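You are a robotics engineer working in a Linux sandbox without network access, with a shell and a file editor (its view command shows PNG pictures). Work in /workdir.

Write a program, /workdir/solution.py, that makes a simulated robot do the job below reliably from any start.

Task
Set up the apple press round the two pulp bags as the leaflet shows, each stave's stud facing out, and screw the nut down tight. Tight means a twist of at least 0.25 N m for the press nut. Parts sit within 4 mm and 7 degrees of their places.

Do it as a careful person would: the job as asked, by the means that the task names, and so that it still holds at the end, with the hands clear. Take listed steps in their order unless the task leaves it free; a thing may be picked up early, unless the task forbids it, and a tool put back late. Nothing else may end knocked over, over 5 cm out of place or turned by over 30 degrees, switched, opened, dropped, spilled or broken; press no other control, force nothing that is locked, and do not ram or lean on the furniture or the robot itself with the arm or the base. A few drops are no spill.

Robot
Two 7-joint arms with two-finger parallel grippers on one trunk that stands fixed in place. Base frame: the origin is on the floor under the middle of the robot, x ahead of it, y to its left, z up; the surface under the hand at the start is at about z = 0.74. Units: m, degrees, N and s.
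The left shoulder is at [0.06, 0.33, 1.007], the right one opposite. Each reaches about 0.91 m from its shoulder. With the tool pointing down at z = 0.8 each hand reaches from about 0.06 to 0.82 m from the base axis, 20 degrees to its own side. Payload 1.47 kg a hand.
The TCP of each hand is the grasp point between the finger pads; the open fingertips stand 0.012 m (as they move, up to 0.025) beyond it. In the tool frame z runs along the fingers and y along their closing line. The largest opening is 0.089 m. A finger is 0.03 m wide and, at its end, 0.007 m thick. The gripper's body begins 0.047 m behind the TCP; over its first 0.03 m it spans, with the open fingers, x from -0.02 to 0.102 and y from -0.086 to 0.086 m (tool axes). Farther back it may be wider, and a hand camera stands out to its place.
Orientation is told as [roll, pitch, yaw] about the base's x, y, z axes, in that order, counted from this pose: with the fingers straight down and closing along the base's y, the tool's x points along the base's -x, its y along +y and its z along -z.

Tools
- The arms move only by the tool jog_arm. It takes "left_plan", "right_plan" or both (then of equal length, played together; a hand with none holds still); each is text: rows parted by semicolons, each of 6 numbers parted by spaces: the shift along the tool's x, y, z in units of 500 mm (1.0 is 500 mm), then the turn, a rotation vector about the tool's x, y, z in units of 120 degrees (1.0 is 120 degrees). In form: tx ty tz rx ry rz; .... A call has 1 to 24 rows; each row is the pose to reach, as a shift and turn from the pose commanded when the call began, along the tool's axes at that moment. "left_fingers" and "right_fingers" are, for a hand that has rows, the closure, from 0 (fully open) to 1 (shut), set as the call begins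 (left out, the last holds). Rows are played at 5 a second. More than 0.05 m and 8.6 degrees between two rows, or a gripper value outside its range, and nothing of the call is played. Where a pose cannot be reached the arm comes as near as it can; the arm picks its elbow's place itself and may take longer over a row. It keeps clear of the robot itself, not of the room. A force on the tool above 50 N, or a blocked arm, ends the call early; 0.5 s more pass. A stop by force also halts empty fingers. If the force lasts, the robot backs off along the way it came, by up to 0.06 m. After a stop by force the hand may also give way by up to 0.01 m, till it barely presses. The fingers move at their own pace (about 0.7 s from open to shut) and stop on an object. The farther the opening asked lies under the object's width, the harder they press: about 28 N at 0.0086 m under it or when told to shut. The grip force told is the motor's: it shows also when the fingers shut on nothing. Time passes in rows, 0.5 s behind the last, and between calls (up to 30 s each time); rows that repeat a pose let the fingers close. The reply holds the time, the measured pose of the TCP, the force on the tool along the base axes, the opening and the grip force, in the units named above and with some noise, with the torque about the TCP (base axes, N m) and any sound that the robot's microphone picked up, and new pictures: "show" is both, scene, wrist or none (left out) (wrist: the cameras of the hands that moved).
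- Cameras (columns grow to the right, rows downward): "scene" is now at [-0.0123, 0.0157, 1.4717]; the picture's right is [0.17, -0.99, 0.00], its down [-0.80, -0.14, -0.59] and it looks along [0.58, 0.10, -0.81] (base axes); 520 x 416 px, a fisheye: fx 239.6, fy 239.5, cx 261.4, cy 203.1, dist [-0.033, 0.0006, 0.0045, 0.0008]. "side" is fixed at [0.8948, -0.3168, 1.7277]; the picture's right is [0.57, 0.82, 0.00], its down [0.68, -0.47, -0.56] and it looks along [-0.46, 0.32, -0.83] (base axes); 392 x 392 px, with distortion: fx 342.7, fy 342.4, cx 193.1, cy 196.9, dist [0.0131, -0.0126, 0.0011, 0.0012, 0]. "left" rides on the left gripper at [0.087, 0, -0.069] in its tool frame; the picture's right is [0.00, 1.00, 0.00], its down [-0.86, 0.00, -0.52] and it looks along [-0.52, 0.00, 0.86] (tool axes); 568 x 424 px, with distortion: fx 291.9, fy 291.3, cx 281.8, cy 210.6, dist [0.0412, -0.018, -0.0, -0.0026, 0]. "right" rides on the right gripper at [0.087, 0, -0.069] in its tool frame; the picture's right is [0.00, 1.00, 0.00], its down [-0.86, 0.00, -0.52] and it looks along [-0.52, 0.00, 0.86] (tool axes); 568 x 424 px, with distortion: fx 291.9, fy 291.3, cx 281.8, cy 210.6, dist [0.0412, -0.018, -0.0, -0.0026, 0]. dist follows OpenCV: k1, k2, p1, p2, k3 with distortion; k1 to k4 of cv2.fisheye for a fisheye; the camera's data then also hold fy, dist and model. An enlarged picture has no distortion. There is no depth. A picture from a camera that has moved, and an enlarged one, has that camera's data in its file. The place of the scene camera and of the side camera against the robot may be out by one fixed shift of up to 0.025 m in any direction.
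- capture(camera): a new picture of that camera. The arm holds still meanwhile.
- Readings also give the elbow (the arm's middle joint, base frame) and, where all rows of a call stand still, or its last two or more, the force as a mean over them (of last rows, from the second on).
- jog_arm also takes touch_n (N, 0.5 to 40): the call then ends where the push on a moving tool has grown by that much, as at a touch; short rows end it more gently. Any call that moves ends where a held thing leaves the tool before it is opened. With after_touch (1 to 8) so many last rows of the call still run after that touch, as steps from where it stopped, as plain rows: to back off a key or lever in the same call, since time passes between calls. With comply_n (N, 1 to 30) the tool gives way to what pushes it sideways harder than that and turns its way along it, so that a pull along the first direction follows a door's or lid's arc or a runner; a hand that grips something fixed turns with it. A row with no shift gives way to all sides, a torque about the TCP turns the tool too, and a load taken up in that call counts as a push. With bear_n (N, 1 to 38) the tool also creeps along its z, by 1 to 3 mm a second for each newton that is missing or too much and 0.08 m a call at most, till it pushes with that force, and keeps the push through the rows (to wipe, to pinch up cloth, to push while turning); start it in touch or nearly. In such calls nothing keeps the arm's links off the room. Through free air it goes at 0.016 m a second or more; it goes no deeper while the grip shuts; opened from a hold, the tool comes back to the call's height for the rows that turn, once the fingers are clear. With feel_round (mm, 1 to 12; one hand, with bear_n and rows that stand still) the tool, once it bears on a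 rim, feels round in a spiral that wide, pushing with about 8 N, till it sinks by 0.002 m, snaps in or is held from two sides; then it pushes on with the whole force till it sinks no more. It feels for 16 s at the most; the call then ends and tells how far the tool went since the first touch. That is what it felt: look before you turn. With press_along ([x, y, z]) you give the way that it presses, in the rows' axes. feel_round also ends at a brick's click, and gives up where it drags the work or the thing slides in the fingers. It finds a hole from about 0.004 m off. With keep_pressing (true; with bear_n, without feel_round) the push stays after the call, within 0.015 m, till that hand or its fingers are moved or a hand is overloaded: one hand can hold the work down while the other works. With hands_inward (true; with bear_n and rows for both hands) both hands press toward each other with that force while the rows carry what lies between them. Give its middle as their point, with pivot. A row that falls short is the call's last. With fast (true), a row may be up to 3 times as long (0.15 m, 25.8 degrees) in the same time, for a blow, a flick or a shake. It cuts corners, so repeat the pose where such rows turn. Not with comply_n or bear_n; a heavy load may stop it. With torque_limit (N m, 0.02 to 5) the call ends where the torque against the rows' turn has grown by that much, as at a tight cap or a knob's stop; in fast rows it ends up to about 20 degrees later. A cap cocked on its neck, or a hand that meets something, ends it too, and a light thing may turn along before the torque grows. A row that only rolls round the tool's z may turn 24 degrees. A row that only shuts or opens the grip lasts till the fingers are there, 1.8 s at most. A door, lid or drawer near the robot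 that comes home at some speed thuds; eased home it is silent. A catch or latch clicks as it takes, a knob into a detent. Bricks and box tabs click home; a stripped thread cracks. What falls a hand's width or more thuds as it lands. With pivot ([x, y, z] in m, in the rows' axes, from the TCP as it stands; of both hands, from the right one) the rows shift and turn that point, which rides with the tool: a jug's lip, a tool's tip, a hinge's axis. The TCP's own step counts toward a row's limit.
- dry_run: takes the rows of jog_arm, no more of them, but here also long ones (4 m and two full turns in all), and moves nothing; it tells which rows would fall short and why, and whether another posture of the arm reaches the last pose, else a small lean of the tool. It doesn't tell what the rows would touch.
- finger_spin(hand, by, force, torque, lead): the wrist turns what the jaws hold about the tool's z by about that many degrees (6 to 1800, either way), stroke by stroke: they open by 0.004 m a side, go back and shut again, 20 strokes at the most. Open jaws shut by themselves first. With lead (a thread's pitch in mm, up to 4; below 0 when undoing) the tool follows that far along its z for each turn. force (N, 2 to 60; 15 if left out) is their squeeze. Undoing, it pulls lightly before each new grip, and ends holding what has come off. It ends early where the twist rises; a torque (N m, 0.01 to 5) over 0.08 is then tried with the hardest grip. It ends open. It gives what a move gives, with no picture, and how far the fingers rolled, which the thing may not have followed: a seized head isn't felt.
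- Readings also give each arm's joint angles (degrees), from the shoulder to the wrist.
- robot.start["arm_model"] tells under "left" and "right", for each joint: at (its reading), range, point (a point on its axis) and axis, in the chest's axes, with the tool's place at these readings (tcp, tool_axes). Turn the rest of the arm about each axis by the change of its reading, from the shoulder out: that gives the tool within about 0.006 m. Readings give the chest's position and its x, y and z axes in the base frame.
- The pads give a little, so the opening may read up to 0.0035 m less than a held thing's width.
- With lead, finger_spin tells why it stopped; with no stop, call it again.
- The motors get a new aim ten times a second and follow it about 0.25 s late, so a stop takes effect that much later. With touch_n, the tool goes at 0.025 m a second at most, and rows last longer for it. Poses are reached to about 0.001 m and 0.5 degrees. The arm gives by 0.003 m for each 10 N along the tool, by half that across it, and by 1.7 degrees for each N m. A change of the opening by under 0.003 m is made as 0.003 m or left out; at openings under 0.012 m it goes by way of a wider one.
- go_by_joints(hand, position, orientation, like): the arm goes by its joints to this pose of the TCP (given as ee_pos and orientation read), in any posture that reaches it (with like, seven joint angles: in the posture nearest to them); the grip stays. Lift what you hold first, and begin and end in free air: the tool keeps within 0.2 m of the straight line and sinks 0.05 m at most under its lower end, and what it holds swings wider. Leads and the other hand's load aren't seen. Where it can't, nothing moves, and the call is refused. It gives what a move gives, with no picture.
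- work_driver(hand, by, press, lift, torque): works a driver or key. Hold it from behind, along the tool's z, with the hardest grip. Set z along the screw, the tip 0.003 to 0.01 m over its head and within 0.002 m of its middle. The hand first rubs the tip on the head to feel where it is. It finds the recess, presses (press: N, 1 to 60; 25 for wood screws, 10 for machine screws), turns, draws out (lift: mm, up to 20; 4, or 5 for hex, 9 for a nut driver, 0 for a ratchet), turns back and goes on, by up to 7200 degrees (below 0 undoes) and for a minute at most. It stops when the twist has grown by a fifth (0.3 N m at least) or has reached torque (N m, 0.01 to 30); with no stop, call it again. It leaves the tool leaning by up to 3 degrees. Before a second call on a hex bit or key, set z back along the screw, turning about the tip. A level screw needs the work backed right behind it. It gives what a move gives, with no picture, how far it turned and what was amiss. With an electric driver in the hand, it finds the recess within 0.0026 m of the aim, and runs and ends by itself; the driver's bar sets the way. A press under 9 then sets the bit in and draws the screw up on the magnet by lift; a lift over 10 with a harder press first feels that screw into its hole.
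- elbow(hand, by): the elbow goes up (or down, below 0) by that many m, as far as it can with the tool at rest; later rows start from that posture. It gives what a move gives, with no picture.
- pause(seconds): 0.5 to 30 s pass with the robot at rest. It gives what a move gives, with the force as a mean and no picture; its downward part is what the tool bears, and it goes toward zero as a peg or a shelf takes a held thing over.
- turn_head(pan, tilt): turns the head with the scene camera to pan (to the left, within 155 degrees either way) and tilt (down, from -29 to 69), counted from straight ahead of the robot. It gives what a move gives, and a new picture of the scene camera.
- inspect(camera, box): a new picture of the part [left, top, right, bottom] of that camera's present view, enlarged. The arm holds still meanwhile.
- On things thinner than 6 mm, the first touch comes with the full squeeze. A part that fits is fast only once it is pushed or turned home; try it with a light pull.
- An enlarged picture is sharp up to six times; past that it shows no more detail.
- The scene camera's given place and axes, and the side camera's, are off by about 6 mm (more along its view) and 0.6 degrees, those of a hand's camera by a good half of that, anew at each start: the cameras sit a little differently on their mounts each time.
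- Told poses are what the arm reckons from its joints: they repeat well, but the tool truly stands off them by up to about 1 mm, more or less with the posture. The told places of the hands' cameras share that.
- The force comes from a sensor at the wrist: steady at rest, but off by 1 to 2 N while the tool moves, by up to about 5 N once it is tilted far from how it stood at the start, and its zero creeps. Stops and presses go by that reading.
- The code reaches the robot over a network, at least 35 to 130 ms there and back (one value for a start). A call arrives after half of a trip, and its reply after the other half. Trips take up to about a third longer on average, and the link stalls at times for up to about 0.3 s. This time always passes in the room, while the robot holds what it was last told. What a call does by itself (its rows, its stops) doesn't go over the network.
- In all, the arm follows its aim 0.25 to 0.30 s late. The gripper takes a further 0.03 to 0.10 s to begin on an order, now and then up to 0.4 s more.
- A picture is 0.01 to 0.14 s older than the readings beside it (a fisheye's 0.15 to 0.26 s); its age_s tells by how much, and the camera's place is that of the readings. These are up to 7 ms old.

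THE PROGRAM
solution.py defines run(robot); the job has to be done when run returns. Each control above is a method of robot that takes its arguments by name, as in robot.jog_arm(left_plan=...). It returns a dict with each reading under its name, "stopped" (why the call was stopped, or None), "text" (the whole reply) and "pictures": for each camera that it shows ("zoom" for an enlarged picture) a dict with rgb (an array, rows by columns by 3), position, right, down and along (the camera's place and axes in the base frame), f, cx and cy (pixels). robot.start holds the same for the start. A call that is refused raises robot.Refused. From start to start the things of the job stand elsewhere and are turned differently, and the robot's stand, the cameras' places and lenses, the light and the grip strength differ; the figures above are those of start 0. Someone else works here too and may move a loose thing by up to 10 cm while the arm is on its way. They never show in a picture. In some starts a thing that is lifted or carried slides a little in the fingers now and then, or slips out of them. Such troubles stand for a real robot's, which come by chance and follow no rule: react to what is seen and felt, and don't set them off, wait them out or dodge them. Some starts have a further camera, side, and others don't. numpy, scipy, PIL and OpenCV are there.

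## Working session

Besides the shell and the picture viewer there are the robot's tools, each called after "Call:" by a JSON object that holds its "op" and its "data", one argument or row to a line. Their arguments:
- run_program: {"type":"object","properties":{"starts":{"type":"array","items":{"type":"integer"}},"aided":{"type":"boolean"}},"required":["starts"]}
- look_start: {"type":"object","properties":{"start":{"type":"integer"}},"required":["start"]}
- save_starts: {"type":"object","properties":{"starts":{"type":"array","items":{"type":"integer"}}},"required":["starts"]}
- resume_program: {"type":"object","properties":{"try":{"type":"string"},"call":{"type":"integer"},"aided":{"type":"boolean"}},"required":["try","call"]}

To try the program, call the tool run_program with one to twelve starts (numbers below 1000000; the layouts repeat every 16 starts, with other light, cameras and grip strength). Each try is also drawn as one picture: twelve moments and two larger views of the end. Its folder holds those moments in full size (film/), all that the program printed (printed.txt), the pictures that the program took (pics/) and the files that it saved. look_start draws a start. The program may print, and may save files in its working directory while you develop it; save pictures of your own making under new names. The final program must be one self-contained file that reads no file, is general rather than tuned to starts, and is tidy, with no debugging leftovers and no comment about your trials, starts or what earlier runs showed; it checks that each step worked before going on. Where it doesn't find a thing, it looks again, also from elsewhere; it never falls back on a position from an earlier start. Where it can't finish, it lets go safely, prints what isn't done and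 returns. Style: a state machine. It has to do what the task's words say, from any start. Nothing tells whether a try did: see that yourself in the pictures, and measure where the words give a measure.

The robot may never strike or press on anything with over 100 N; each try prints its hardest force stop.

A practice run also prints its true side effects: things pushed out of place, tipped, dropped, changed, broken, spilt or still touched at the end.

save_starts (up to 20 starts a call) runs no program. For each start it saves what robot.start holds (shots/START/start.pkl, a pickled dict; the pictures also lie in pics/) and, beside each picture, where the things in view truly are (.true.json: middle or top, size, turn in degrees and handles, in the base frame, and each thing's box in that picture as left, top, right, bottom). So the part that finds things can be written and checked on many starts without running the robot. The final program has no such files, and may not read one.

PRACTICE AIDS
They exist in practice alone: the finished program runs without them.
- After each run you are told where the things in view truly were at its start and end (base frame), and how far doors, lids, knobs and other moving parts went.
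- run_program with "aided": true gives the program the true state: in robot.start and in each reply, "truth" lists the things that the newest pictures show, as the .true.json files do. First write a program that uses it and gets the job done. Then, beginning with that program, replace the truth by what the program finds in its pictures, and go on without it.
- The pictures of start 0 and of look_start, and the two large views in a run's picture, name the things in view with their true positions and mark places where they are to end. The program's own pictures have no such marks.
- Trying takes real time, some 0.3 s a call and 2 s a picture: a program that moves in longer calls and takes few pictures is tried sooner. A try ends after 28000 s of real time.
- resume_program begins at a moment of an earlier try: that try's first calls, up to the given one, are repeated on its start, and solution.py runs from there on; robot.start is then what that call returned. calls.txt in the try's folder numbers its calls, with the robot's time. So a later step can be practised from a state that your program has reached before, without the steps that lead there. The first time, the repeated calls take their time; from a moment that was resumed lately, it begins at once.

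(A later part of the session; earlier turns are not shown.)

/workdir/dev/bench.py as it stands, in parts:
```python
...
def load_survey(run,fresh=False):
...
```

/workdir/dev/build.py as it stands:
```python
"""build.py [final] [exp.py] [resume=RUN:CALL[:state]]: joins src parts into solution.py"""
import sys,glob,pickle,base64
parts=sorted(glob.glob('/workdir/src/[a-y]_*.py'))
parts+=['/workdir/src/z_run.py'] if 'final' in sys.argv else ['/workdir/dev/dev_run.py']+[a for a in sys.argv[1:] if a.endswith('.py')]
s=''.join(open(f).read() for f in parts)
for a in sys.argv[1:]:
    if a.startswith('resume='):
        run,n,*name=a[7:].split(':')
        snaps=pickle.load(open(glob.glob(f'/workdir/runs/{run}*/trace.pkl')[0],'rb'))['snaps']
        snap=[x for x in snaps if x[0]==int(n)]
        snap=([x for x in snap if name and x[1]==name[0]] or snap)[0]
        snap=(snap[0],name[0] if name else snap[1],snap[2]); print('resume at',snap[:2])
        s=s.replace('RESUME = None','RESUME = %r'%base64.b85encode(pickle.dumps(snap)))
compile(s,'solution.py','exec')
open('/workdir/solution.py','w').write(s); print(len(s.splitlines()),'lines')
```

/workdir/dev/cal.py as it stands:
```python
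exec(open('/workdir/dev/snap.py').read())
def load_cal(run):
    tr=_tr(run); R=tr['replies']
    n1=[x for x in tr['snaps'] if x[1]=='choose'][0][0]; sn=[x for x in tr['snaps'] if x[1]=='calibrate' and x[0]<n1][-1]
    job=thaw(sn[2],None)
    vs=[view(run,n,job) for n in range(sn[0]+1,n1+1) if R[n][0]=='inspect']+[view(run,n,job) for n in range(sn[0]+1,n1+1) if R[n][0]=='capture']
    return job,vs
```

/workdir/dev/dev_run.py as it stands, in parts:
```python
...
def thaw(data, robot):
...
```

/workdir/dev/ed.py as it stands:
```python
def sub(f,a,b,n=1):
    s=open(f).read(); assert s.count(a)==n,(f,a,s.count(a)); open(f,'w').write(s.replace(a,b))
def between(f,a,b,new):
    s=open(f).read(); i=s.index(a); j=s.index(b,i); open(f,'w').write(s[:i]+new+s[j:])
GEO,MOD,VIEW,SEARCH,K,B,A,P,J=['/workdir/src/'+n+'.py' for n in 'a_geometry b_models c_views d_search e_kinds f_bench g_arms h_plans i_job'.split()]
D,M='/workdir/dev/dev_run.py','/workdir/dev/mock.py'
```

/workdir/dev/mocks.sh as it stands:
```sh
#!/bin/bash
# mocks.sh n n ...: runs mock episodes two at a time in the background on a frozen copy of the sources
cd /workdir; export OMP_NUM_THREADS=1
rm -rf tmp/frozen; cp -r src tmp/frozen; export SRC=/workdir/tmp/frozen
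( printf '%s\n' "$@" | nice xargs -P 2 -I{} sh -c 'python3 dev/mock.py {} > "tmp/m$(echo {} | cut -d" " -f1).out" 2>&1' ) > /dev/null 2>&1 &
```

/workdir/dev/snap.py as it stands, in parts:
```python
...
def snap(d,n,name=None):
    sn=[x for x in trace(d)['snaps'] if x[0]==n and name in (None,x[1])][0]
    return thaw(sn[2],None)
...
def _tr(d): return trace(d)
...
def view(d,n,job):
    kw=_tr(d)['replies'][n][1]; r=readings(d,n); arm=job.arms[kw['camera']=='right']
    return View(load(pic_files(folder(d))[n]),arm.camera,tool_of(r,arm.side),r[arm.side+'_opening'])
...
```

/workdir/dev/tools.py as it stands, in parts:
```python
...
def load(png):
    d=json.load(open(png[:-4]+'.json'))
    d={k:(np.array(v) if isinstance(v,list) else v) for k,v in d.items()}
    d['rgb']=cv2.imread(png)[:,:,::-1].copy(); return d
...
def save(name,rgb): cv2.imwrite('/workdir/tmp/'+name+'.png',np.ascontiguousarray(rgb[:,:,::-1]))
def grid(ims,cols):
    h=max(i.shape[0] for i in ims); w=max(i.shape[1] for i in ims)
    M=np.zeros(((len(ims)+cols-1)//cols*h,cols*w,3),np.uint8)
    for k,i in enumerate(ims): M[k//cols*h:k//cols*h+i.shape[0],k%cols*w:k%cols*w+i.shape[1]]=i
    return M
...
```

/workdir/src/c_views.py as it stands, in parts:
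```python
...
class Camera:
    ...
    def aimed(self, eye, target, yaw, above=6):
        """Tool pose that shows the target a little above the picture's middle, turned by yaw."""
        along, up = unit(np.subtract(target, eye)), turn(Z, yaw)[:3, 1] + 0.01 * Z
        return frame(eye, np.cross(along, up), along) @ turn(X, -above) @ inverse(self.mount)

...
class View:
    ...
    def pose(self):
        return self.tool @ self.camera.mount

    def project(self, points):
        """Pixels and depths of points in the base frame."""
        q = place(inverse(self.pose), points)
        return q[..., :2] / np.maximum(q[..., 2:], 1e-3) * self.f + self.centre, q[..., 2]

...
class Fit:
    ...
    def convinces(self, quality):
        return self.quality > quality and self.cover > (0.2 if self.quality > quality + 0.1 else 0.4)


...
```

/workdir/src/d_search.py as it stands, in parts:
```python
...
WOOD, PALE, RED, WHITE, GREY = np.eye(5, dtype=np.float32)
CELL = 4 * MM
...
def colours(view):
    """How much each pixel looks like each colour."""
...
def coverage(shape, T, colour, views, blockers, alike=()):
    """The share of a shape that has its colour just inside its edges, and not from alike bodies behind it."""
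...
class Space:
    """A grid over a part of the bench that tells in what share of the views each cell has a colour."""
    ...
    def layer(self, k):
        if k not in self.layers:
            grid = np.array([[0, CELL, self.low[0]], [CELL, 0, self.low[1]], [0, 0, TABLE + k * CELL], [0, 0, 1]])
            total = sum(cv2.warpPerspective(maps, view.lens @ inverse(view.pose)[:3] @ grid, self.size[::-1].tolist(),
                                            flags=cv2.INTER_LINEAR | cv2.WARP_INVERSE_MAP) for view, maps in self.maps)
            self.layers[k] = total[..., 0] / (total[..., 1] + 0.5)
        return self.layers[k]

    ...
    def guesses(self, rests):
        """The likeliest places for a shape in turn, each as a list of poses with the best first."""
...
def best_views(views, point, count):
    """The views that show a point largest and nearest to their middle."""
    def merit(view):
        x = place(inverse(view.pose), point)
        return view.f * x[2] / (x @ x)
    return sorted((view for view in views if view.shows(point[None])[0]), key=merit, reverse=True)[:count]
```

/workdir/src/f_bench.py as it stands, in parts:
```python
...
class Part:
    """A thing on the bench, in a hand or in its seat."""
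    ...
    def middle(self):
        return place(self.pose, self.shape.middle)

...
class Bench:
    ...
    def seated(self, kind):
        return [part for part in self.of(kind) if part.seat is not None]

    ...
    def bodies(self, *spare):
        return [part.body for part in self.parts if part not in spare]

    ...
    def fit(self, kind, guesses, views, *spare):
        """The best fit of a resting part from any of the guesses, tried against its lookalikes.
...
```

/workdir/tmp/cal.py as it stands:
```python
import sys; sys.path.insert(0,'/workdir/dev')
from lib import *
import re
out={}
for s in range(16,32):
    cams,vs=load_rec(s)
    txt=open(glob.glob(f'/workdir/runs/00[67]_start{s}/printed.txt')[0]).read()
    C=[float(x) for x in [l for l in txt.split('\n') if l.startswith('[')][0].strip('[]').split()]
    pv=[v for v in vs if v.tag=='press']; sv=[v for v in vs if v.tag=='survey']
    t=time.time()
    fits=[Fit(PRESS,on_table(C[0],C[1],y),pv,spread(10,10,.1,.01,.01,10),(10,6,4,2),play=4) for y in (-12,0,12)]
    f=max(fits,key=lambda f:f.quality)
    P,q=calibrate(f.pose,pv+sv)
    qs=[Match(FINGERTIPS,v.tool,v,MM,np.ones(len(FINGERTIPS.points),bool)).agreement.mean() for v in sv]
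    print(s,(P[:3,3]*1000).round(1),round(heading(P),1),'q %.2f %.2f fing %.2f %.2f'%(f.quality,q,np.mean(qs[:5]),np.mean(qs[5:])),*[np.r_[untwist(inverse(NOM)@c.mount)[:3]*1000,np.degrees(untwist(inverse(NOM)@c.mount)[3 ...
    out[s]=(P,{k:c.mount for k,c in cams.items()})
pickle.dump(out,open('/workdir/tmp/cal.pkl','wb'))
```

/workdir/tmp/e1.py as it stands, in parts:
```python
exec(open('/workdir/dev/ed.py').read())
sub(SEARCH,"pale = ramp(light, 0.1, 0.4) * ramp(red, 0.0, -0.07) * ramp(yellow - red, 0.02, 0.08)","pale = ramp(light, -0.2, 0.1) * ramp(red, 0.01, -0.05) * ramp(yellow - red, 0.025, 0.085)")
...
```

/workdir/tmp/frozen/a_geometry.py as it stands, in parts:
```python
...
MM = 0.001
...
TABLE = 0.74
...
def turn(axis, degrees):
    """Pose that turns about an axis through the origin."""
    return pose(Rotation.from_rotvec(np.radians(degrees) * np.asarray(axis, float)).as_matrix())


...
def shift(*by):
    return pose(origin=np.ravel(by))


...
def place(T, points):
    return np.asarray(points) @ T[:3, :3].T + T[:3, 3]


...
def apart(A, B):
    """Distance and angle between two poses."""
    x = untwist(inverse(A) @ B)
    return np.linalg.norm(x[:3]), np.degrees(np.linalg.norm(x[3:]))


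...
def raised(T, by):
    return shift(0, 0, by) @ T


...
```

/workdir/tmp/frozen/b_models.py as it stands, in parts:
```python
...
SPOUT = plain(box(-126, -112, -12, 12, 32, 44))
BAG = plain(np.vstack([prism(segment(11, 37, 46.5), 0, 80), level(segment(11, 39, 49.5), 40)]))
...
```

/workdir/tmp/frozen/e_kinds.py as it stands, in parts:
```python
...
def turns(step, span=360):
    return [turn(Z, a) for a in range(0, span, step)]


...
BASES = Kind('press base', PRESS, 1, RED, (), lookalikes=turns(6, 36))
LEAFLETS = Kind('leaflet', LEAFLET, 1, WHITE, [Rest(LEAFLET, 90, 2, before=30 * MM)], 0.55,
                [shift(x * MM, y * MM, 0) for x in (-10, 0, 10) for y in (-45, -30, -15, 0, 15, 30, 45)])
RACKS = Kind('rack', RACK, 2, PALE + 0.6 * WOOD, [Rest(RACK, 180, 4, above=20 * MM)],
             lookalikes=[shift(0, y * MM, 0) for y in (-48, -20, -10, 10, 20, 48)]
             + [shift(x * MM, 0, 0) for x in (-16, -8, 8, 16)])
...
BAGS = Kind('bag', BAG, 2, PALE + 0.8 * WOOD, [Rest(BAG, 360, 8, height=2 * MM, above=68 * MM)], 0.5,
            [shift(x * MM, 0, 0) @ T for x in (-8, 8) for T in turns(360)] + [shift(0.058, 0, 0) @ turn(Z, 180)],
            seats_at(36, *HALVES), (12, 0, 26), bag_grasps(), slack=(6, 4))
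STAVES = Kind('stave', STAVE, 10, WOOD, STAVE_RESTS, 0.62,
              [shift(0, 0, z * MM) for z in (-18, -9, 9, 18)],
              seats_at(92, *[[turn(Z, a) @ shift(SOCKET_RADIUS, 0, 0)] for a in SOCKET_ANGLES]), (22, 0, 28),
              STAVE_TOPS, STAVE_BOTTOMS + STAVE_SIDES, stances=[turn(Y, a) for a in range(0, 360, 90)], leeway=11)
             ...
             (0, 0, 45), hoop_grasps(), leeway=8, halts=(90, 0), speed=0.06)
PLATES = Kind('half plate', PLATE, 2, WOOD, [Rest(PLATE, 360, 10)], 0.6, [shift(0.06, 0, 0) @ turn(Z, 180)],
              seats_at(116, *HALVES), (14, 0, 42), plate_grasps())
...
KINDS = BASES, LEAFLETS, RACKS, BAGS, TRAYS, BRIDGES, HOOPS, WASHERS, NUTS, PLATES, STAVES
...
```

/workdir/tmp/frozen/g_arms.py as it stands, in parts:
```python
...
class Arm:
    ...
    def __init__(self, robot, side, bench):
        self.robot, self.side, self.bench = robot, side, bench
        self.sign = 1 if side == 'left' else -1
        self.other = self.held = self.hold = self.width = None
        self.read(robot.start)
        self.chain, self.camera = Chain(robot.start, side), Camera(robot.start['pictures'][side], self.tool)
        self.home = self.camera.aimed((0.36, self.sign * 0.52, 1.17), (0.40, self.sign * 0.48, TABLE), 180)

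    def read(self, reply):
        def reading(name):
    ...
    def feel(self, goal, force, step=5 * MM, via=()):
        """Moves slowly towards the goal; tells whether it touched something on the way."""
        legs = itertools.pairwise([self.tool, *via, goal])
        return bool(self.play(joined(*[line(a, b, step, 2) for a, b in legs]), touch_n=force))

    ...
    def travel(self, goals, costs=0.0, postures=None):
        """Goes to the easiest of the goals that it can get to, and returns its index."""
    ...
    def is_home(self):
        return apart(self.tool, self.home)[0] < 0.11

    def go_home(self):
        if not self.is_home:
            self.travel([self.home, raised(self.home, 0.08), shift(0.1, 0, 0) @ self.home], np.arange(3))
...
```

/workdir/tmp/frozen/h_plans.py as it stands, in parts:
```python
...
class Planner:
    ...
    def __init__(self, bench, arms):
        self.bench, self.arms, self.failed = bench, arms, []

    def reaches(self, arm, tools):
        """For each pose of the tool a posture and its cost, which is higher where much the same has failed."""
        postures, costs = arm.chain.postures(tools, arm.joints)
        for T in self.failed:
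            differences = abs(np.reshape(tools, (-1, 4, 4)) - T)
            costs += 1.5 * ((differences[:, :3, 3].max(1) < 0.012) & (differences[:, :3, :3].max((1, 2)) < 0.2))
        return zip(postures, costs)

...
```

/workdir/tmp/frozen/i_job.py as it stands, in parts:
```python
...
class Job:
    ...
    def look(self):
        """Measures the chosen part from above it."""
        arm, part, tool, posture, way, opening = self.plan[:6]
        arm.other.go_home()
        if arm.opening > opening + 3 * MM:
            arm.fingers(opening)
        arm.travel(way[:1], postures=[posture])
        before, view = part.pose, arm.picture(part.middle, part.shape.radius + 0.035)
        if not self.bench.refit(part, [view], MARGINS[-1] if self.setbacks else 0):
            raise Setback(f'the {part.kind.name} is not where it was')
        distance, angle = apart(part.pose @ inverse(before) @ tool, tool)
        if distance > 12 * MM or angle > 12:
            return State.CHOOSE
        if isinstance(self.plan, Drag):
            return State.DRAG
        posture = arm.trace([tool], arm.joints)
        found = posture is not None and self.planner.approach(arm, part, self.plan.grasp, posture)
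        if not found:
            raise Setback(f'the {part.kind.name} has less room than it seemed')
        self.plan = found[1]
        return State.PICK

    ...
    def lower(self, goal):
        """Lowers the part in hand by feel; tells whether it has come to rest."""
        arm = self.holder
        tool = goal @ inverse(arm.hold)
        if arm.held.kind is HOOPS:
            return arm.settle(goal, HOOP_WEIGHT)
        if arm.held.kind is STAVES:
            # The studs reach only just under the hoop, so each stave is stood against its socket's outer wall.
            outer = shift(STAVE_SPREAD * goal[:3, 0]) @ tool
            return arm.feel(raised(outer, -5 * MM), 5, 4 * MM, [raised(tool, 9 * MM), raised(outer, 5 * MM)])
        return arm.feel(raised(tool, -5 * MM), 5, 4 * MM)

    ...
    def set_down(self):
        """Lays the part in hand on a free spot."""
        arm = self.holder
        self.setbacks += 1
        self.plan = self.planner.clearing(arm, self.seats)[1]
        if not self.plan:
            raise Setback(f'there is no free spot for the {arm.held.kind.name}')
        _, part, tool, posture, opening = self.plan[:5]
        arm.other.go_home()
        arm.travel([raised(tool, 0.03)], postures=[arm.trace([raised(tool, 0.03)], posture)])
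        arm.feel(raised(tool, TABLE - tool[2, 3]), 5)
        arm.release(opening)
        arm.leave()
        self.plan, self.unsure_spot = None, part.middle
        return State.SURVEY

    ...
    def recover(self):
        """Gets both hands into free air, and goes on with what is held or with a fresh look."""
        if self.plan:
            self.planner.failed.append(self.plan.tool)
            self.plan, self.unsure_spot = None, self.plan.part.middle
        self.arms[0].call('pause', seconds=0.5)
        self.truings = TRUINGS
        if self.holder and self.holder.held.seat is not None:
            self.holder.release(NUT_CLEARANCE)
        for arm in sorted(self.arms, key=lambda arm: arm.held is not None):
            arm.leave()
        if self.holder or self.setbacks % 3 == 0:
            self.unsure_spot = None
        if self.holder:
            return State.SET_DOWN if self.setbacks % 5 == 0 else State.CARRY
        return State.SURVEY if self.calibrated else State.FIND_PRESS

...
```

```bash
cd /workdir && cat > tmp/e2.py <<'E'
exec(open('/workdir/dev/ed.py').read())
sub(A,"""        self.home = self.camera.aimed((0.36, self.sign * 0.52, 1.17), (0.40, self.sign * 0.48, TABLE), 180)
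""","""        self.home = self.camera.aimed((0.36, self.sign * 0.52, 1.17), (0.40, self.sign * 0.48, TABLE), 180)
        self.aside = shift(0, self.sign * 0.15, 0) @ self.home
""")
sub(A,"""        return apart(self.tool, self.home)[0] < 0.11

    def go_home(self):
""","""        return min(apart(self.tool, T)[0] for T in (self.home, self.aside)) < 0.11

    def make_way(self, tool):
        \"\"\"Goes home, or farther aside if the other hand is to work well over on this arm's side.\"\"\"
        if self.sign * tool[1, 3] > 0.2:
            with contextlib.suppress(NoWay):
                self.travel([self.aside])
        self.go_home()

    def go_home(self):
""")
sub(J,"""        arm, part, tool, posture, way, opening = self.plan[:6]
        arm.other.go_home()
""","""        arm, part, tool, posture, way, opening = self.plan[:6]
        arm.other.make_way(tool)
""")
sub(J,"""        _, part, tool, posture, opening = self.plan[:5]
        arm.other.go_home()
""","""        _, part, tool, posture, opening = self.plan[:5]
        arm.other.make_way(tool)
""")
sub(J,"""            return arm.feel(raised(outer, -5 * MM), 5, 4 * MM, [raised(tool, 9 * MM), raised(outer, 5 * MM)])
        return arm.feel(raised(tool, -5 * MM), 5, 4 * MM)""","""            return arm.feel(raised(outer, -8 * MM), 5, 4 * MM, [raised(tool, 9 * MM), raised(outer, 5 * MM)])
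        return arm.feel(raised(tool, -8 * MM), 5, 4 * MM)""")
sub(P,"""        \"\"\"For each pose of the tool a posture and its cost, which is higher where much the same has failed.\"\"\"
        postures, costs = arm.chain.postures(tools, arm.joints)
        for T in self.failed:
            differences = abs(np.reshape(tools, (-1, 4, 4)) - T)
            costs += 1.5 * ((differences[:, :3, 3].max(1) < 0.012) & (differences[:, :3, :3].max((1, 2)) < 0.2))
        return zip(postures, costs)""","""        \"\"\"For each pose of the tool a posture and its cost, which is higher at and near where the arm has failed.\"\"\"
        postures, costs = arm.chain.postures(tools, arm.joints)
        for T in arm.failed:
            differences = abs(np.reshape(tools, (-1, 4, 4)) - T)
            distances, angles = differences[:, :3, 3].max(1), differences[:, :3, :3].max((1, 2))
            costs += 0.4 * (distances < 0.07) + 1.2 * ((distances < 0.012) & (angles < 0.2))
        return zip(postures, costs)""")
sub(P,"self.bench, self.arms, self.failed = bench, arms, []","self.bench, self.arms = bench, arms")
sub(A,"""        self.other = self.held = self.hold = self.width = None
""","""        self.other = self.held = self.hold = self.width = None
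        self.failed = []
""")
sub(J,"self.planner.failed.append(self.plan.tool)","self.plan.arm.failed.append(self.plan.tool)")
E
python3 tmp/e2.py; grep -n "failed" dev/*.py src/*.py; cat dev/dev_run.py
```

```text
src/g_arms.py:170:        self.failed = []
src/h_plans.py:72:        """For each pose of the tool a posture and its cost, which is higher at and near where the arm has failed."""
src/h_plans.py:74:        for T in arm.failed:
src/i_job.py:487:            self.plan.arm.failed.append(self.plan.tool)


# ---- development harness (not part of the final program)
import base64, io, pickle, time, traceback, zlib
np.set_printoptions(precision=2, suppress=True, linewidth=220)
RESUME = None
STOP_AFTER = None
LOG = []


class Tap:
    def __init__(self, robot, n=0):
        self.robot, self.n, self.t, self.replies = robot, n, robot.start['t'], {}
        self.start, self.Refused = robot.start, robot.Refused

    def __getattr__(self, name):
        def call(**kw):
            try:
                r = getattr(self.robot, name)(**kw)
            except self.Refused as e:
                note('   REFUSED', name, e); self.replies.setdefault(('refused', self.n), []).append((name, str(e), kw)); raise
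            self.n += 1; self.t = r.get('t', self.t)
            self.replies[self.n] = (name, kw, {k: v for k, v in r.items() if k != 'pictures'}, list(r.get('pictures') or {}))
            if r.get('stopped'): note('   stop', self.n, r['stopped'][:150])
            if 'sound' in r.get('text', '') or 'heard' in r.get('text', ''): note('   SOUND', self.n, [l for l in r['text'].splitlines() if 'sound' in l or 'heard' in l])
            return r
        return call


def note(*a):
    line = ' '.join(str(round(float(x), 3)) if isinstance(x, (float, np.floating)) else str(x) for x in a)
    LOG.append(line)
    with open('log.txt', 'a') as f: f.write(line + '\n')


def mm(T):
    x = untwist(T); return np.r_[x[:3] * 1000, np.degrees(x[3:])].round(1)


def _truth(arm):
    t = arm.robot.replies[arm.robot.n][2].get('truth') or []
    h = [x for x in t if 'hoop' in x['name']]; s = [x for x in t if x['name'] == 'stave']
    if not h or len(s) < 10: return ''
    c = np.array([x['centre'] for x in s])[:, :2] * 1000; m = c.mean(0)
    o = np.argsort(np.degrees(np.arctan2(*(c - m).T[::-1])) % 360)
    return f"{(np.array(h[0]['centre']) * 1000).round()} {h[0]['tilt']} {''.join(str(s[i]['tilt']) for i in o)} r {np.linalg.norm(c - m, axis=1).mean():.2f}"


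def _statics():
    out = {}
    for k in KINDS:
        out[id(k)] = ('kind', k.name); out[id(k.shape)] = ('shape', k.name)
        for i, g in enumerate(k.grasps): out[id(g)] = ('grasp', k.name, i)
    return out


def freeze(job):
    st = _statics()
    class P(pickle.Pickler):
        def persistent_id(self, o):
            if o is job.arms[0].robot: return ('robot',)
            if isinstance(o, type) and globals().get(o.__name__) is o: return ('class', o.__name__)
            return st.get(id(o))
    f = io.BytesIO(); P(f).dump(job); return zlib.compress(f.getvalue())


def thaw(data, robot):
    kinds = {k.name: k for k in KINDS}
    class U(pickle.Unpickler):
        def persistent_load(self, p):
            if p[0] == 'robot': return robot
            if p[0] == 'class': return globals()[p[1]]
            k = kinds[p[1]]
            return k if p[0] == 'kind' else k.shape if p[0] == 'shape' else k.grasps[min(p[2], len(k.grasps) - 1)]
    job = U(io.BytesIO(zlib.decompress(data))).load()
    job.__dict__.setdefault('truings', 3)
    for a in job.arms:
        if 'table_tone' in a.camera.__dict__:
            t = a.camera.__dict__.pop('table_tone')
            a.camera.bench_colour = None if t is None else np.float32(np.exp(t[2] - (t[0] - t[1]) / 3 + np.array([t[0], 0, -t[1]])) - 6)
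    for a in job.arms:
        if 'force' in a.__dict__: a.wrench = np.append(a.force, a.moment); job.idle = np.r_[0, 0, 0, 0, 0, job.idle_twist]
    return job


def tell_plan(p):
    if p is None: return ''
    s = f'{type(p).__name__} {p.arm.side[0]} {p.part.kind.name} at {(p.part.middle*1000).round().astype(int)} tip {(place(inverse(p.part.pose), p.tool[:3,3])*1000).round().astype(int) if type(p).__name__ in ("Pick","Drag") else (p.tool[:3,3]*1000).round().astype(int)} z {p.tool[:3,2]}'
    for k in ('opening', 'seat', 'by'):
        if hasattr(p, k): s += f' {k} {np.round(getattr(p, k), 3) if getattr(p, k) is not None else None}'
    if hasattr(p, 'way'): s += f' way {len(p.way)}'
    return s


SNAPS, FITS = [], []


def _wrap_state(name):
    inner = getattr(Job, name)
    def state(self):
        tap = self.arms[0].robot
        SNAPS.append((tap.n, name, freeze(self)))
        note(f'[{tap.n} t={tap.t:.0f} cpu={time.process_time():.0f}]', name.upper(), tell_plan(self.plan) if name in ('look', 'hand_over', 'line_up') else '')
        if STOP_AFTER and STOP_AFTER(self, name): return State.DONE
        try:
            return inner(self)
        except Setback as e:
            note('   SETBACK', e); raise
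    setattr(Job, name, state)


for _s in State:
    if _s is not State.DONE: _wrap_state(_s.name.lower())


def _wrap(owner, name, tell):
    inner = owner[name] if isinstance(owner, dict) else getattr(owner, name)
    def f(*a, **k):
        first = len(FITS); before = tell(*a) if tell else None
        try:
            r = inner(*a, **k)
        except Setback:
            r = 'setback'; raise
        finally:
            best = max(FITS[first:], key=lambda f: f.merit, default=None)
            if before: before(locals().get('r'), best)
            del FITS[first:]
        return r
    owner.__setitem__(name, f) if isinstance(owner, dict) else setattr(owner, name, f)


_fit_init = Fit.__init__
def _fit(self, *a, **k):
    _fit_init(self, *a, **k); FITS.append(self)
Fit.__init__ = _fit


def _moved(label, part):
    T = part.pose
    return lambda r, f: note('  ', label, part.kind.name, r if isinstance(r, (bool, np.bool_, str)) else '', *(('q', f.quality, 'c', f.cover, 'n', f.count, mm(inverse(T) @ f.pose)) if f else ()))


def _parts(b):
    def tell(r, f):
        note('   found', ' '.join(f'{k.name[:5]}:{len(b.of(k))}' for k in KINDS), 'MISSING ' + ','.join(k.name for k in KINDS if b.missing(k)) if any(map(b.missing, KINDS)) else '')
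    return tell


_wrap(Arm, 'nudge', lambda a, g: lambda r, f: note('   nudge', (a.held.pose[:3, 3] * 1000) if a.held else '', round(heading(a.tool)), a.wrench))
_wrap(Bench, 'lean', lambda b, *a: lambda r, f: (r is None or abs(r) > 0.002) and note('   lean', r and r * 1000))
_wrap(Bench, 'fit_on_spindle', lambda b, *a: lambda r, f: note('   nut height', (r.pose[2, 3] - TABLE) * 1000, r.quality))
_wrap(Job, 'tighten', lambda j: lambda r, f, a=j.holder: note('   twist', (a.wrench - j.idle)[5]))
_wrap(Bench, 'refit', lambda b, p, v, m: _moved('refit', p) if len(v) == 1 else (lambda r, f, m=_moved('refit', p): r or m(r, f)))
_wrap(Bench, 'press_as_shown', lambda b, *a: _moved('press', b.press))
_wrap(Bench, 'is_seated', lambda b, p, *a: _moved('seated', p))
_wrap(Bench, 'survey', lambda b, *a: _parts(b))
_wrap(Arm, 'measure_load', lambda a, *v: _moved('load', a.held))
_wrap(Arm, 'grip', lambda a, p, w: lambda r, f: note('   grip', a.opening * 1000, a.wrench[:3], a.other.wrench[:3]))
_wrap(Arm, 'feel', lambda a, g, *k: lambda r, f: note('   feel', r, mm(inverse(g) @ a.tool), a.wrench))
_wrap(Arm, 'ease_in', lambda a, w, o: lambda r, f: note('   ease', mm(inverse(w[-1]) @ a.tool), a.wrench[:3]))
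_wrap(globals(), 'calibrate', lambda p, v: lambda r, f: note('   calibrate', r[1], r[0][:3, 3] * 1000, heading(r[0]), *[mm(inverse(c.told) @ c.mount) for c in dict.fromkeys(w.camera for w in v)]))
_wrap(globals(), 'find_stud', lambda s, v, b: (lambda r, f, T=s.pose: note('   stud', s.stud_seen, 'flip', round(apart(T, s.pose)[1]), np.array([stud_mark(s.pose @ t, v, b) for t in STAVE_TWINS]))) if len(v) == 1 else None)


def run(robot):
    if RESUME:
        n, name, data = pickle.loads(base64.b85decode(RESUME))
        tap = Tap(robot, n); job = thaw(data, tap); state = State[name.upper()]
    else:
        tap = Tap(robot); job = Job(tap); state = State.FIND_PRESS
    try:
        job.run(state)
    except Exception:
        note(traceback.format_exc()); print(traceback.format_exc()[-1200:])
    finally:
        note('END', tap.n, tap.t, time.process_time())
        SNAPS.append((tap.n, 'finish', freeze(job)))
        pickle.dump(dict(snaps=SNAPS, replies=tap.replies), open('trace.pkl', 'wb'))
    return job
```

```bash
cd /workdir && cat > tmp/e3.py <<'E'
exec(open('/workdir/dev/ed.py').read())
sub(D,"""    for a in job.arms:
        if 'table_tone'""","""    for a in job.arms:
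        a.__dict__.setdefault('failed', []); a.__dict__.setdefault('aside', shift(0, a.sign * 0.15, 0) @ a.home)
        if 'table_tone'""")
E
python3 tmp/e3.py; cat > tmp/t11.py <<'E'
exec(open('/workdir/dev/snap.py').read())
def note(*a): pass
def lowest(T): return place(T,BOARD.corners)[:,2].min()
for run in sys.argv[1:]:
    tr=_tr(run); R=tr['replies']; S=tr['snaps']
    for (n,name,data),(m,nxt,_) in zip(S,S[1:]):
        if name!='look' or m not in R or R[m][0]!='inspect': continue
        job=thaw(data,None); part=job.plan.part
        if part.kind is not STAVES: continue
        v=view(run,m,job); T=part.pose; out=[]
        for a in (0,-27,27,-14,14):
            U=T@turn(Z,a); U=raised(U,lowest(T)-lowest(U))
            f=job.bench.fit(STAVES,[U],[v],part); out.append(f.merit)
            if a==0: q=f.quality
        grip=[round(R[k][2][job.plan.arm.side+'_opening']*1000,1) for k in range(m+1,m+5) if k in R and R[k][1].get(job.plan.arm.side+'_fingers')==1]
        if max(out[1:])>out[0]+.02 or q<.75: print(run[9:],m,'q',round(q,2),np.array(out)-out[0],'roll',np.degrees(np.arcsin(T[2,1])).round(),'z',round(part.middle[2]*1000),grip,flush=True)
E
OMP_NUM_THREADS=1 python3 tmp/t11.py 041_start316 038_start300 038_start302 038_start305 041_start319 041_start313 041_start310 041_start314; cat tmp/benchall.out
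```

```text
316 79 q 0.33 [ 0.   -0.29 -0.38 -0.24  0.03] roll -1.0 z 796 []
316 261 q 0.7 [ 0.   -0.29 -0.36  0.07 -0.38] roll 15.0 z 749 [31.1]
316 360 q 0.72 [ 0.   -0.06 -0.28 -0.12 -0.25] roll 3.0 z 746 [17.8]
300 273 q 0.74 [ 0.   -0.23 -0.34  0.01 -0.46] roll 13.0 z 748 [31.3]
300 325 q 0.74 [ 0.   -0.36 -0.38 -0.22 -0.17] roll 29.0 z 749 []
302 79 q 0.82 [ 0.   -0.21 -0.31 -0.49  0.15] roll -20.0 z 751 [0.0]
314 312 q 0.72 [ 0.   -0.36 -0.27  0.08 -0.25] roll 4.0 z 747 [30.8]
030 1 33s | bag 61/93 bag 67/94
032 101 45s MISSING bag 1 | bag 70/93 stav 69/99
030 2 23s |
032 102 28s |
032 100 38s OFF bag [342. 298. 782.] 10 | bag 43/86
032 103 42s | bag 67/93
032 107 30s OFF bag [391. 301. 783.] 8 | bag 47/93
032 104 69s | leaf 68/98 hoop 69/69 wash 68/89 nut 62/99 half 68/95 half 67/88 stav 64/97 stav 67/98 stav 67/98 stav 70/98 bag 47/90 stav 64/98
032 108 22s |
032 105 27s MISSING washer 1 |
032 106 24s |
```

```bash
sleep 570; cat /workdir/tmp/benchall.out | tail -n +12
```

```text
032 110 18s | bag 68/93 bag 68/84
032 109 67s | bag 65/72 bag 65/70 stav 77/43 rack 78/49 hoop 61/60
032 111 30s | bag 67/95 bag 65/97
033 210 25s | bag 67/92 bag 69/92
033 208 22s |
033 211 22s |
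033 212 23s | wash 64/87
033 214 33s OFF bag [404. 372. 783.] 17 | bag 45/87
033 215 17s |
034 216 41s | bag 67/90
034 209 17s |
034 217 31s MISSING washer 1 |
034 219 38s OFF bag [ 688. -669.  782.] 944 | hoop 69/66 bag 47/92 bag 52/29
034 218 21s | bag 69/92
034 220 24s |
034 221 21s |
034 223 36s OFF bag [461. 213. 783.] 11 | bag 70/95 bag 46/91
034 226 24s |
037 213 33s | bag 61/64 bag 62/54 half 68/79
034 230 19s | bag 68/96
037 222 25s | hoop 67/71
037 224 19s |
037 225 35s | bag 69/95 hoop 67/66
037 232 20s | bag 70/92 nut 69/100
037 227 21s |
037 233 32s MISSING washer 1 | bag 63/91 bag 59/88
037 228 40s MISSING bag 1 | bag 68/94 stav 67/99 stav 64/98
037 238 37s | bag 68/90 stav 67/100 stav 69/100
037 239 36s OFF stave [350.  97. 750.] 12 | bag 67/96 bag 67/95 stav 65/78
038 302 23s | hoop 69/67
038 300 29s |
038 303 28s |
038 301 17s | bag 69/93
038 304 20s |
038 305 35s | bag 63/86 bag 63/89 stav 70/99
038 308 34s OFF bag [344. 298. 783.] 8 | bag 46/91
038 306 22s |
038 309 31s | bag 62/93
038 307 20s |
041 311 32s | bag 49/89
041 310 37s OFF bag [412. 376. 782.] 9 | bag 65/69 bag 48/88
```

```bash
sleep 500; cat /workdir/tmp/benchall.out | tail -n +42; pgrep -f dev/bench.py
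```

```text
038 300 29s |
038 303 28s |
038 301 17s | bag 69/93
038 304 20s |
038 305 35s | bag 63/86 bag 63/89 stav 70/99
038 308 34s OFF bag [344. 298. 783.] 8 | bag 46/91
038 306 22s |
038 309 31s | bag 62/93
038 307 20s |
041 311 32s | bag 49/89
041 310 37s OFF bag [412. 376. 782.] 9 | bag 65/69 bag 48/88
041 312 21s | bag 68/90 half 68/94
041 314 33s OFF bag [384. 374. 783.] 14 | bag 45/87
041 315 17s |
041 316 28s |
041 313 64s MISSING washer 1 | bag 66/63 nut 69/100 stav 77/47 bag 64/70 hoop 66/57 stav 69/82 stav 66/79
041 317 19s | bag 67/94 bag 68/94
047 401 31s | bag 64/76 bag 65/78
041 318 45s OFF bag [362. 193. 782.] 8 | bag 65/87 stav 67/96 bag 39/87
047 402 35s | bag 65/94 bag 66/92
041 319 25s | bag 65/89 bag 66/94
047 410 34s | bag 65/88 bag 67/90 half 65/74 stav 66/95 stav 65/87
047 414 43s OFF bag [354. 272. 783.] 17 | bag 68/93 half 69/93 bag 45/86
047 431 30s | bag 70/95 stav 70/88
047 439 39s | bag 69/58 stav 86/49 stav 79/43 bag 63/48 brid 81/41 rack 85/27
047 415 45s | bag 60/94 bag 57/91 nut 67/96 stav 70/85
047 423 20s | bag 70/92 bag 65/92
047 443 52s | bag 63/90 stav 68/74 bag 69/89 stav 66/91 half 64/91
047 446 30s | bag 68/93 bag 67/86 stav 68/62 half 69/89
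047 470 25s | bag 69/82 hoop 68/61
047 492 38s OFF stave [ 527. -389.  797.] 8 | bag 66/94 stav 54/71
```

```bash
cd /workdir && cp tmp/benchall.out tmp/benchall_new1.out; mkdir -p tmp/found_new && cp tmp/found_0*.pkl tmp/found_new/; echo 032_start100 032_start101 032_start107 033_start214 034_start219 034_start223 037_start228 038_start308 041_start310 041_start314 | SRC=/workdir/dev/src_before_tidy OMP_NUM_THREADS=1 xargs -P 2 -n 5 python3 dev/bench.py 2>&1 | tail -20
```

```text
032 100 22s |
034 223 25s | bag 69/85
032 101 30s | bag 68/88 stav 69/99
037 228 36s MISSING tray 1 | stav 67/98 stav 64/97
032 107 18s |
038 308 25s |
033 214 17s | bag 66/83
034 219 22s | bag 69/81 hoop 69/66 stav 69/90
041 310 35s | bag 62/90 bag 66/64
041 314 23s | bag 70/86
```

```bash
cd /workdir && cat > tmp/t12.py <<'E'
exec(open('/workdir/dev/bench.py').read().split("if __name__")[0])
def note(*a): pass
ims=[]
for run in sys.argv[1:]:
    press,wide,th=load_survey(run)
    old=[Part(KN,T) for KN,T in [(next(k for k in KINDS if k.name==n),T) for n,T in pickle.load(open(f'/workdir/tmp/found_{run}.pkl','rb'))]]
    known=[p for p in old if p.kind in(BASES,LEAFLETS,RACKS)]; bags=[p for p in old if p.kind is BAGS]
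    mid=press[:3,3]+.03*X
    sp=Space(wide,mid[:2]-[.38,.7],mid[:2]+[.38,.7],BAGS.colour,known)
    for i,poses in enumerate(itertools.islice(sp.guesses(BAGS.rests),6)):
        b=min(bags,key=lambda b:np.linalg.norm(b.middle-place(poses[0],BAG.middle)))
        print(run,i,[(round(1000*np.linalg.norm(b.middle-place(T,BAG.middle))),round(apart(b.pose,T)[1])) for T in poses[:8]])
    for b in bags:
        ij=((b.middle[:2]-sp.low[:2])/CELL).astype(int)
        for k in (19,10):
            L=sp.layer(k)[ij[0]-25:ij[0]+25,ij[1]-25:ij[1]+25]; ims.append(cv2.resize(np.uint8(np.dstack([L]*3).clip(0,1)*255),(200,200),interpolation=0))
        for v in best_views(wide,b.middle,2):
            c=v.project(b.middle)[0]
            for im in (v.rgb,np.uint8(255*np.float32(colours(v))[...,[0,1,3]])): ims.append(cv2.getRectSubPix(im,(200,200),(float(c[0]),float(c[1]))))
save('a',grid(ims,6))
E
OMP_NUM_THREADS=1 python3 tmp/t12.py 032_start100 033_start214
```

```text
032_start100 0 [(15, 23), (11, 15), (18, 31), (11, 7), (14, 153), (18, 39), (10, 161), (14, 137)]
032_start100 1 [(18, 29), (14, 13), (14, 21), (18, 37), (10, 5), (11, 155), (22, 45), (17, 147)]
032_start100 2 [(22, 33), (15, 25), (15, 17), (27, 41), (27, 49), (15, 9), (16, 151), (16, 159)]
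032_start100 3 [(547, 77), (544, 85), (542, 93), (548, 69), (553, 107), (556, 99), (556, 91), (551, 115)]
032_start100 4 [(533, 93), (535, 85), (538, 69), (533, 77), (533, 101), (541, 91), (541, 99), (535, 61)]
032_start100 5 [(246, 59), (242, 101), (243, 109), (250, 75), (250, 67), (242, 117), (243, 93), (243, 85)]
033_start214 0 [(16, 26), (20, 150), (20, 34), (13, 166), (13, 158), (12, 18), (16, 142), (8, 10)]
033_start214 1 [(20, 34), (20, 42), (24, 50), (16, 26), (13, 18), (16, 142), (16, 134), (12, 150)]
033_start214 2 [(25, 38), (18, 22), (22, 30), (29, 54), (29, 46), (17, 14), (17, 146), (21, 138)]
033_start214 3 [(18, 22), (14, 14), (9, 154), (21, 30), (13, 162), (21, 38), (9, 146), (13, 6)]
033_start214 4 [(481, 54), (478, 62), (478, 46), (486, 30), (473, 130), (470, 102), (473, 138), (484, 38)]
033_start214 5 [(460, 114), (463, 122), (463, 106), (462, 98), (461, 94), (465, 90), (459, 102), (463, 86)]
```

View /workdir/tmp/a.png

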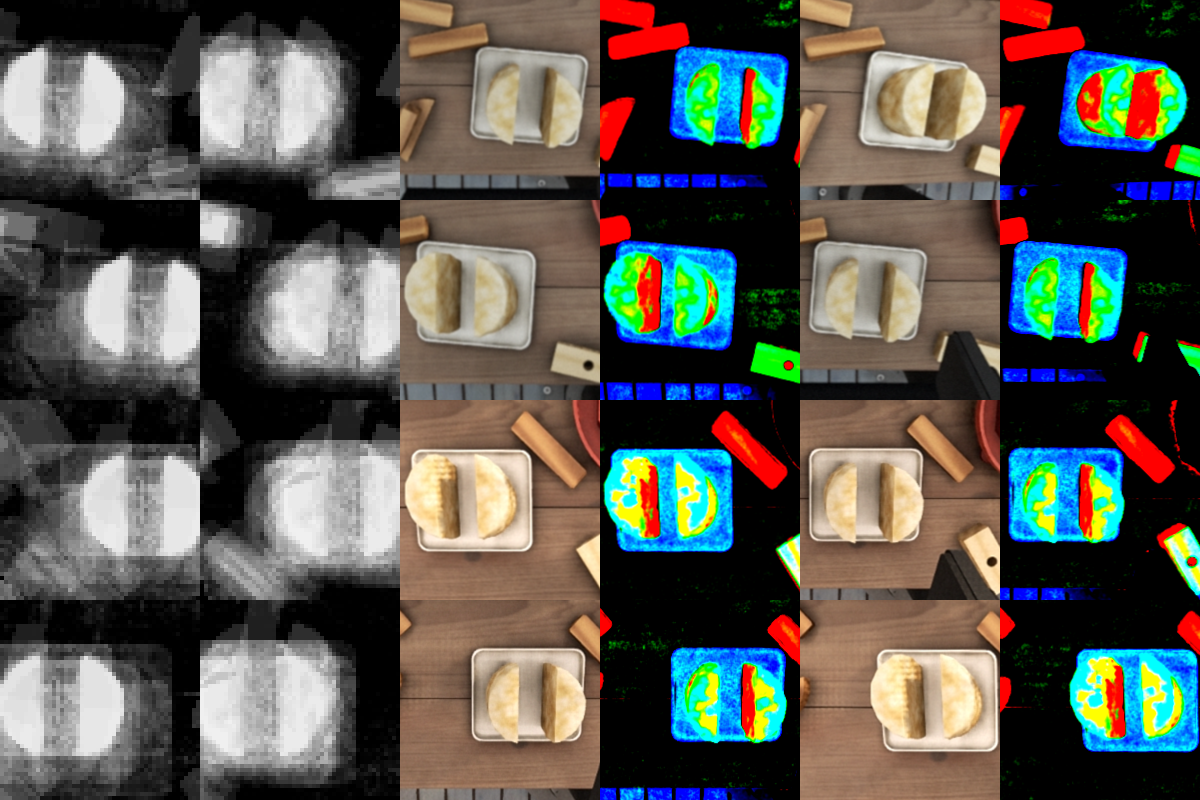

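```bash
cd /workdir && cat > tmp/e4.py <<'E'
exec(open('/workdir/dev/ed.py').read())
sub(K,"""            [shift(x * MM, 0, 0) @ T for x in (-8, 8) for T in turns(360)] + [shift(0.058, 0, 0) @ turn(Z, 180)],
""","""            [shift(-8 * MM, 0, 0), shift(8 * MM, 0, 0), shift(58 * MM, 0, 0) @ turn(Z, 180)]
            + [turn(Z, a) for a in (-36, -24, -12, 12, 24, 36)],
""")
sub(K,"0.6, [shift(0.06, 0, 0) @ turn(Z, 180)],","0.6, [shift(60 * MM, 0, 0) @ turn(Z, 180)],")
E
python3 tmp/e4.py; echo 032_start100 032_start101 032_start107 033_start214 034_start219 034_start223 037_start228 038_start308 041_start310 041_start314 041_start311 041_start318 047_start414 032_start104 | OMP_NUM_THREADS=1 xargs -P 2 -n 7 python3 dev/bench.py 2>&1 | tail -20
```

```text
038 308 24s |
032 100 24s |
041 310 29s | bag 61/91 bag 66/69
032 101 30s | bag 68/92 stav 69/99
041 314 21s | bag 70/93
032 107 20s |
041 311 20s |
033 214 25s | bag 67/95
034 219 24s | bag 69/93 hoop 69/66
041 318 37s | bag 65/87 bag 65/90 stav 67/96
034 223 26s | bag 69/93
047 414 28s | bag 66/94 bag 69/93 half 69/93
037 228 38s MISSING tray 1 | stav 67/99 stav 64/98
032 104 60s | leaf 68/98 bag 66/92 hoop 69/69 wash 68/89 nut 62/99 half 68/95 half 67/88 stav 64/97 stav 67/98 stav 67/98 stav 70/98 stav 64/98
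```

```bash
cd /workdir && cat > tmp/t13.py <<'E'
exec(open('/workdir/dev/snap.py').read())
def note(*a): pass
for run in sys.argv[1:]:
    tr=_tr(run); R=tr['replies']; S=tr['snaps']; cov=collections.defaultdict(list); out=[]
    for (n,name,data),(m,nxt,_) in zip(S,S[1:]):
        if name=='look' and m in R and R[m][0]=='inspect' and nxt=='pick':
            job=thaw(data,None); part=job.plan.part; v=view(run,m,job)
            f=job.bench.fit(part.kind,[part.pose],[v],part); cov[part.kind.name[:4]].append(f.cover)
            if not f.convinces(part.kind.sure): out.append(f'FAIL {m} {part.kind.name} {f.quality:.2f}/{f.cover:.2f}')
        if name=='true_up':
            job=thaw(data,None); vs=[view(run,k,job) for k in range(n+1,m+1) if R[k][0]=='inspect']
            cov['ring']+=[coverage(STAVE,s.pose,WOOD,vs,job.bench.bodies(s)) for s in job.bench.seated(STAVES)]
        if name=='calibrate' and nxt=='choose':
            job=thaw(_,None); vs=[view(run,k,job) for k in range(n+1,m+1) if R[k][0]=='inspect']
            cov['press'].append(coverage(PRESS,job.bench.press.pose,RED,vs,()))
            c=[coverage(SPOUT,job.bench.press.pose@T,RED,vs,()) for T in turns(36)]; cov['spout'].append(c[0]-max(c[1:]))
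    print(run[9:],*[f'{k}:{min(c)*100:.0f}' for k,c in cov.items()],*out,flush=True)
E
ls -d runs/030_start1 runs/032_start1{04,09,10,11} runs/037_start2{13,27,38} runs/038_start30{2,5,6,8} runs/041_start31{0,3,9,1} runs/034_start219 runs/033_start208 | xargs -n1 basename | OMP_NUM_THREADS=1 xargs -P 2 -n 3 python3 tmp/t13.py 2>&1 | tail -30
```

```text
110 press:91 spout:76
111 press:91 spout:84
1 press:90 spout:74 bag:96 stav:77 hoop:87 FAIL 267 stave 0.44/0.96
104 press:93 spout:84
109 press:90 spout:78
208 press:94 spout:84 bag:93 stav:77 hoop:78 half:90 brid:94 wash:88 nut:100
238 press:94 spout:83 bag:90 stav:89
219 press:93 spout:77 bag:94 stav:92 hoop:72 half:100 brid:94 wash:88 nut:100
302 press:94 spout:84 bag:87 stav:82 ring:76 hoop:75 half:98 brid:94 wash:89 nut:100
213 press:91 spout:83 bag:69 stav:73 ring:88 hoop:43 half:83 brid:76 wash:89 nut:97
305 press:93 spout:81 bag:77 stav:85 ring:91 hoop:76 half:100 brid:94 wash:89 nut:100
227 press:94 spout:85 bag:91 stav:83 ring:80 hoop:74 half:98 brid:92 wash:88 nut:100
306 press:94 spout:84 bag:89 stav:83 ring:80 hoop:81 half:99 brid:94 wash:90 nut:100
311 press:94 spout:85 bag:89 stav:97 ring:77 hoop:81 half:99 brid:92 wash:88 nut:100
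308 press:94 spout:84 bag:94 stav:86 ring:81 hoop:76 half:100 brid:94 wash:89 nut:100
313 press:93 spout:77 bag:65 stav:72
310 press:91 spout:80 bag:50 stav:91 ring:73 hoop:78 half:95 brid:87 wash:88 nut:99
319 press:93 spout:82 bag:97 stav:89 ring:86 hoop:75 half:100 brid:95 wash:88 nut:100
```

```bash
cd /workdir && python3 dev/build.py && sh dev/mocks.sh 21 23; sleep 20; while pgrep -f dev/mock.py >/dev/null; do sleep 5; done; tail -n 4 tmp/m21.out tmp/m23.out
```

```text
2638 lines
==> tmp/m21.out <==
The press is set up and the nut is tight.
MOCK 21 t 855 cpu 198 hits 0 bad [] states {'survey': 0, 'drag': 0, 'set_down': 0, 'hand_over': 9, 'recover': 0}

==> tmp/m23.out <==
The press is set up and the nut is tight.
MOCK 23 t 976 cpu 233 hits 0 bad [] states {'survey': 1, 'drag': 1, 'set_down': 0, 'hand_over': 11, 'recover': 0}
```

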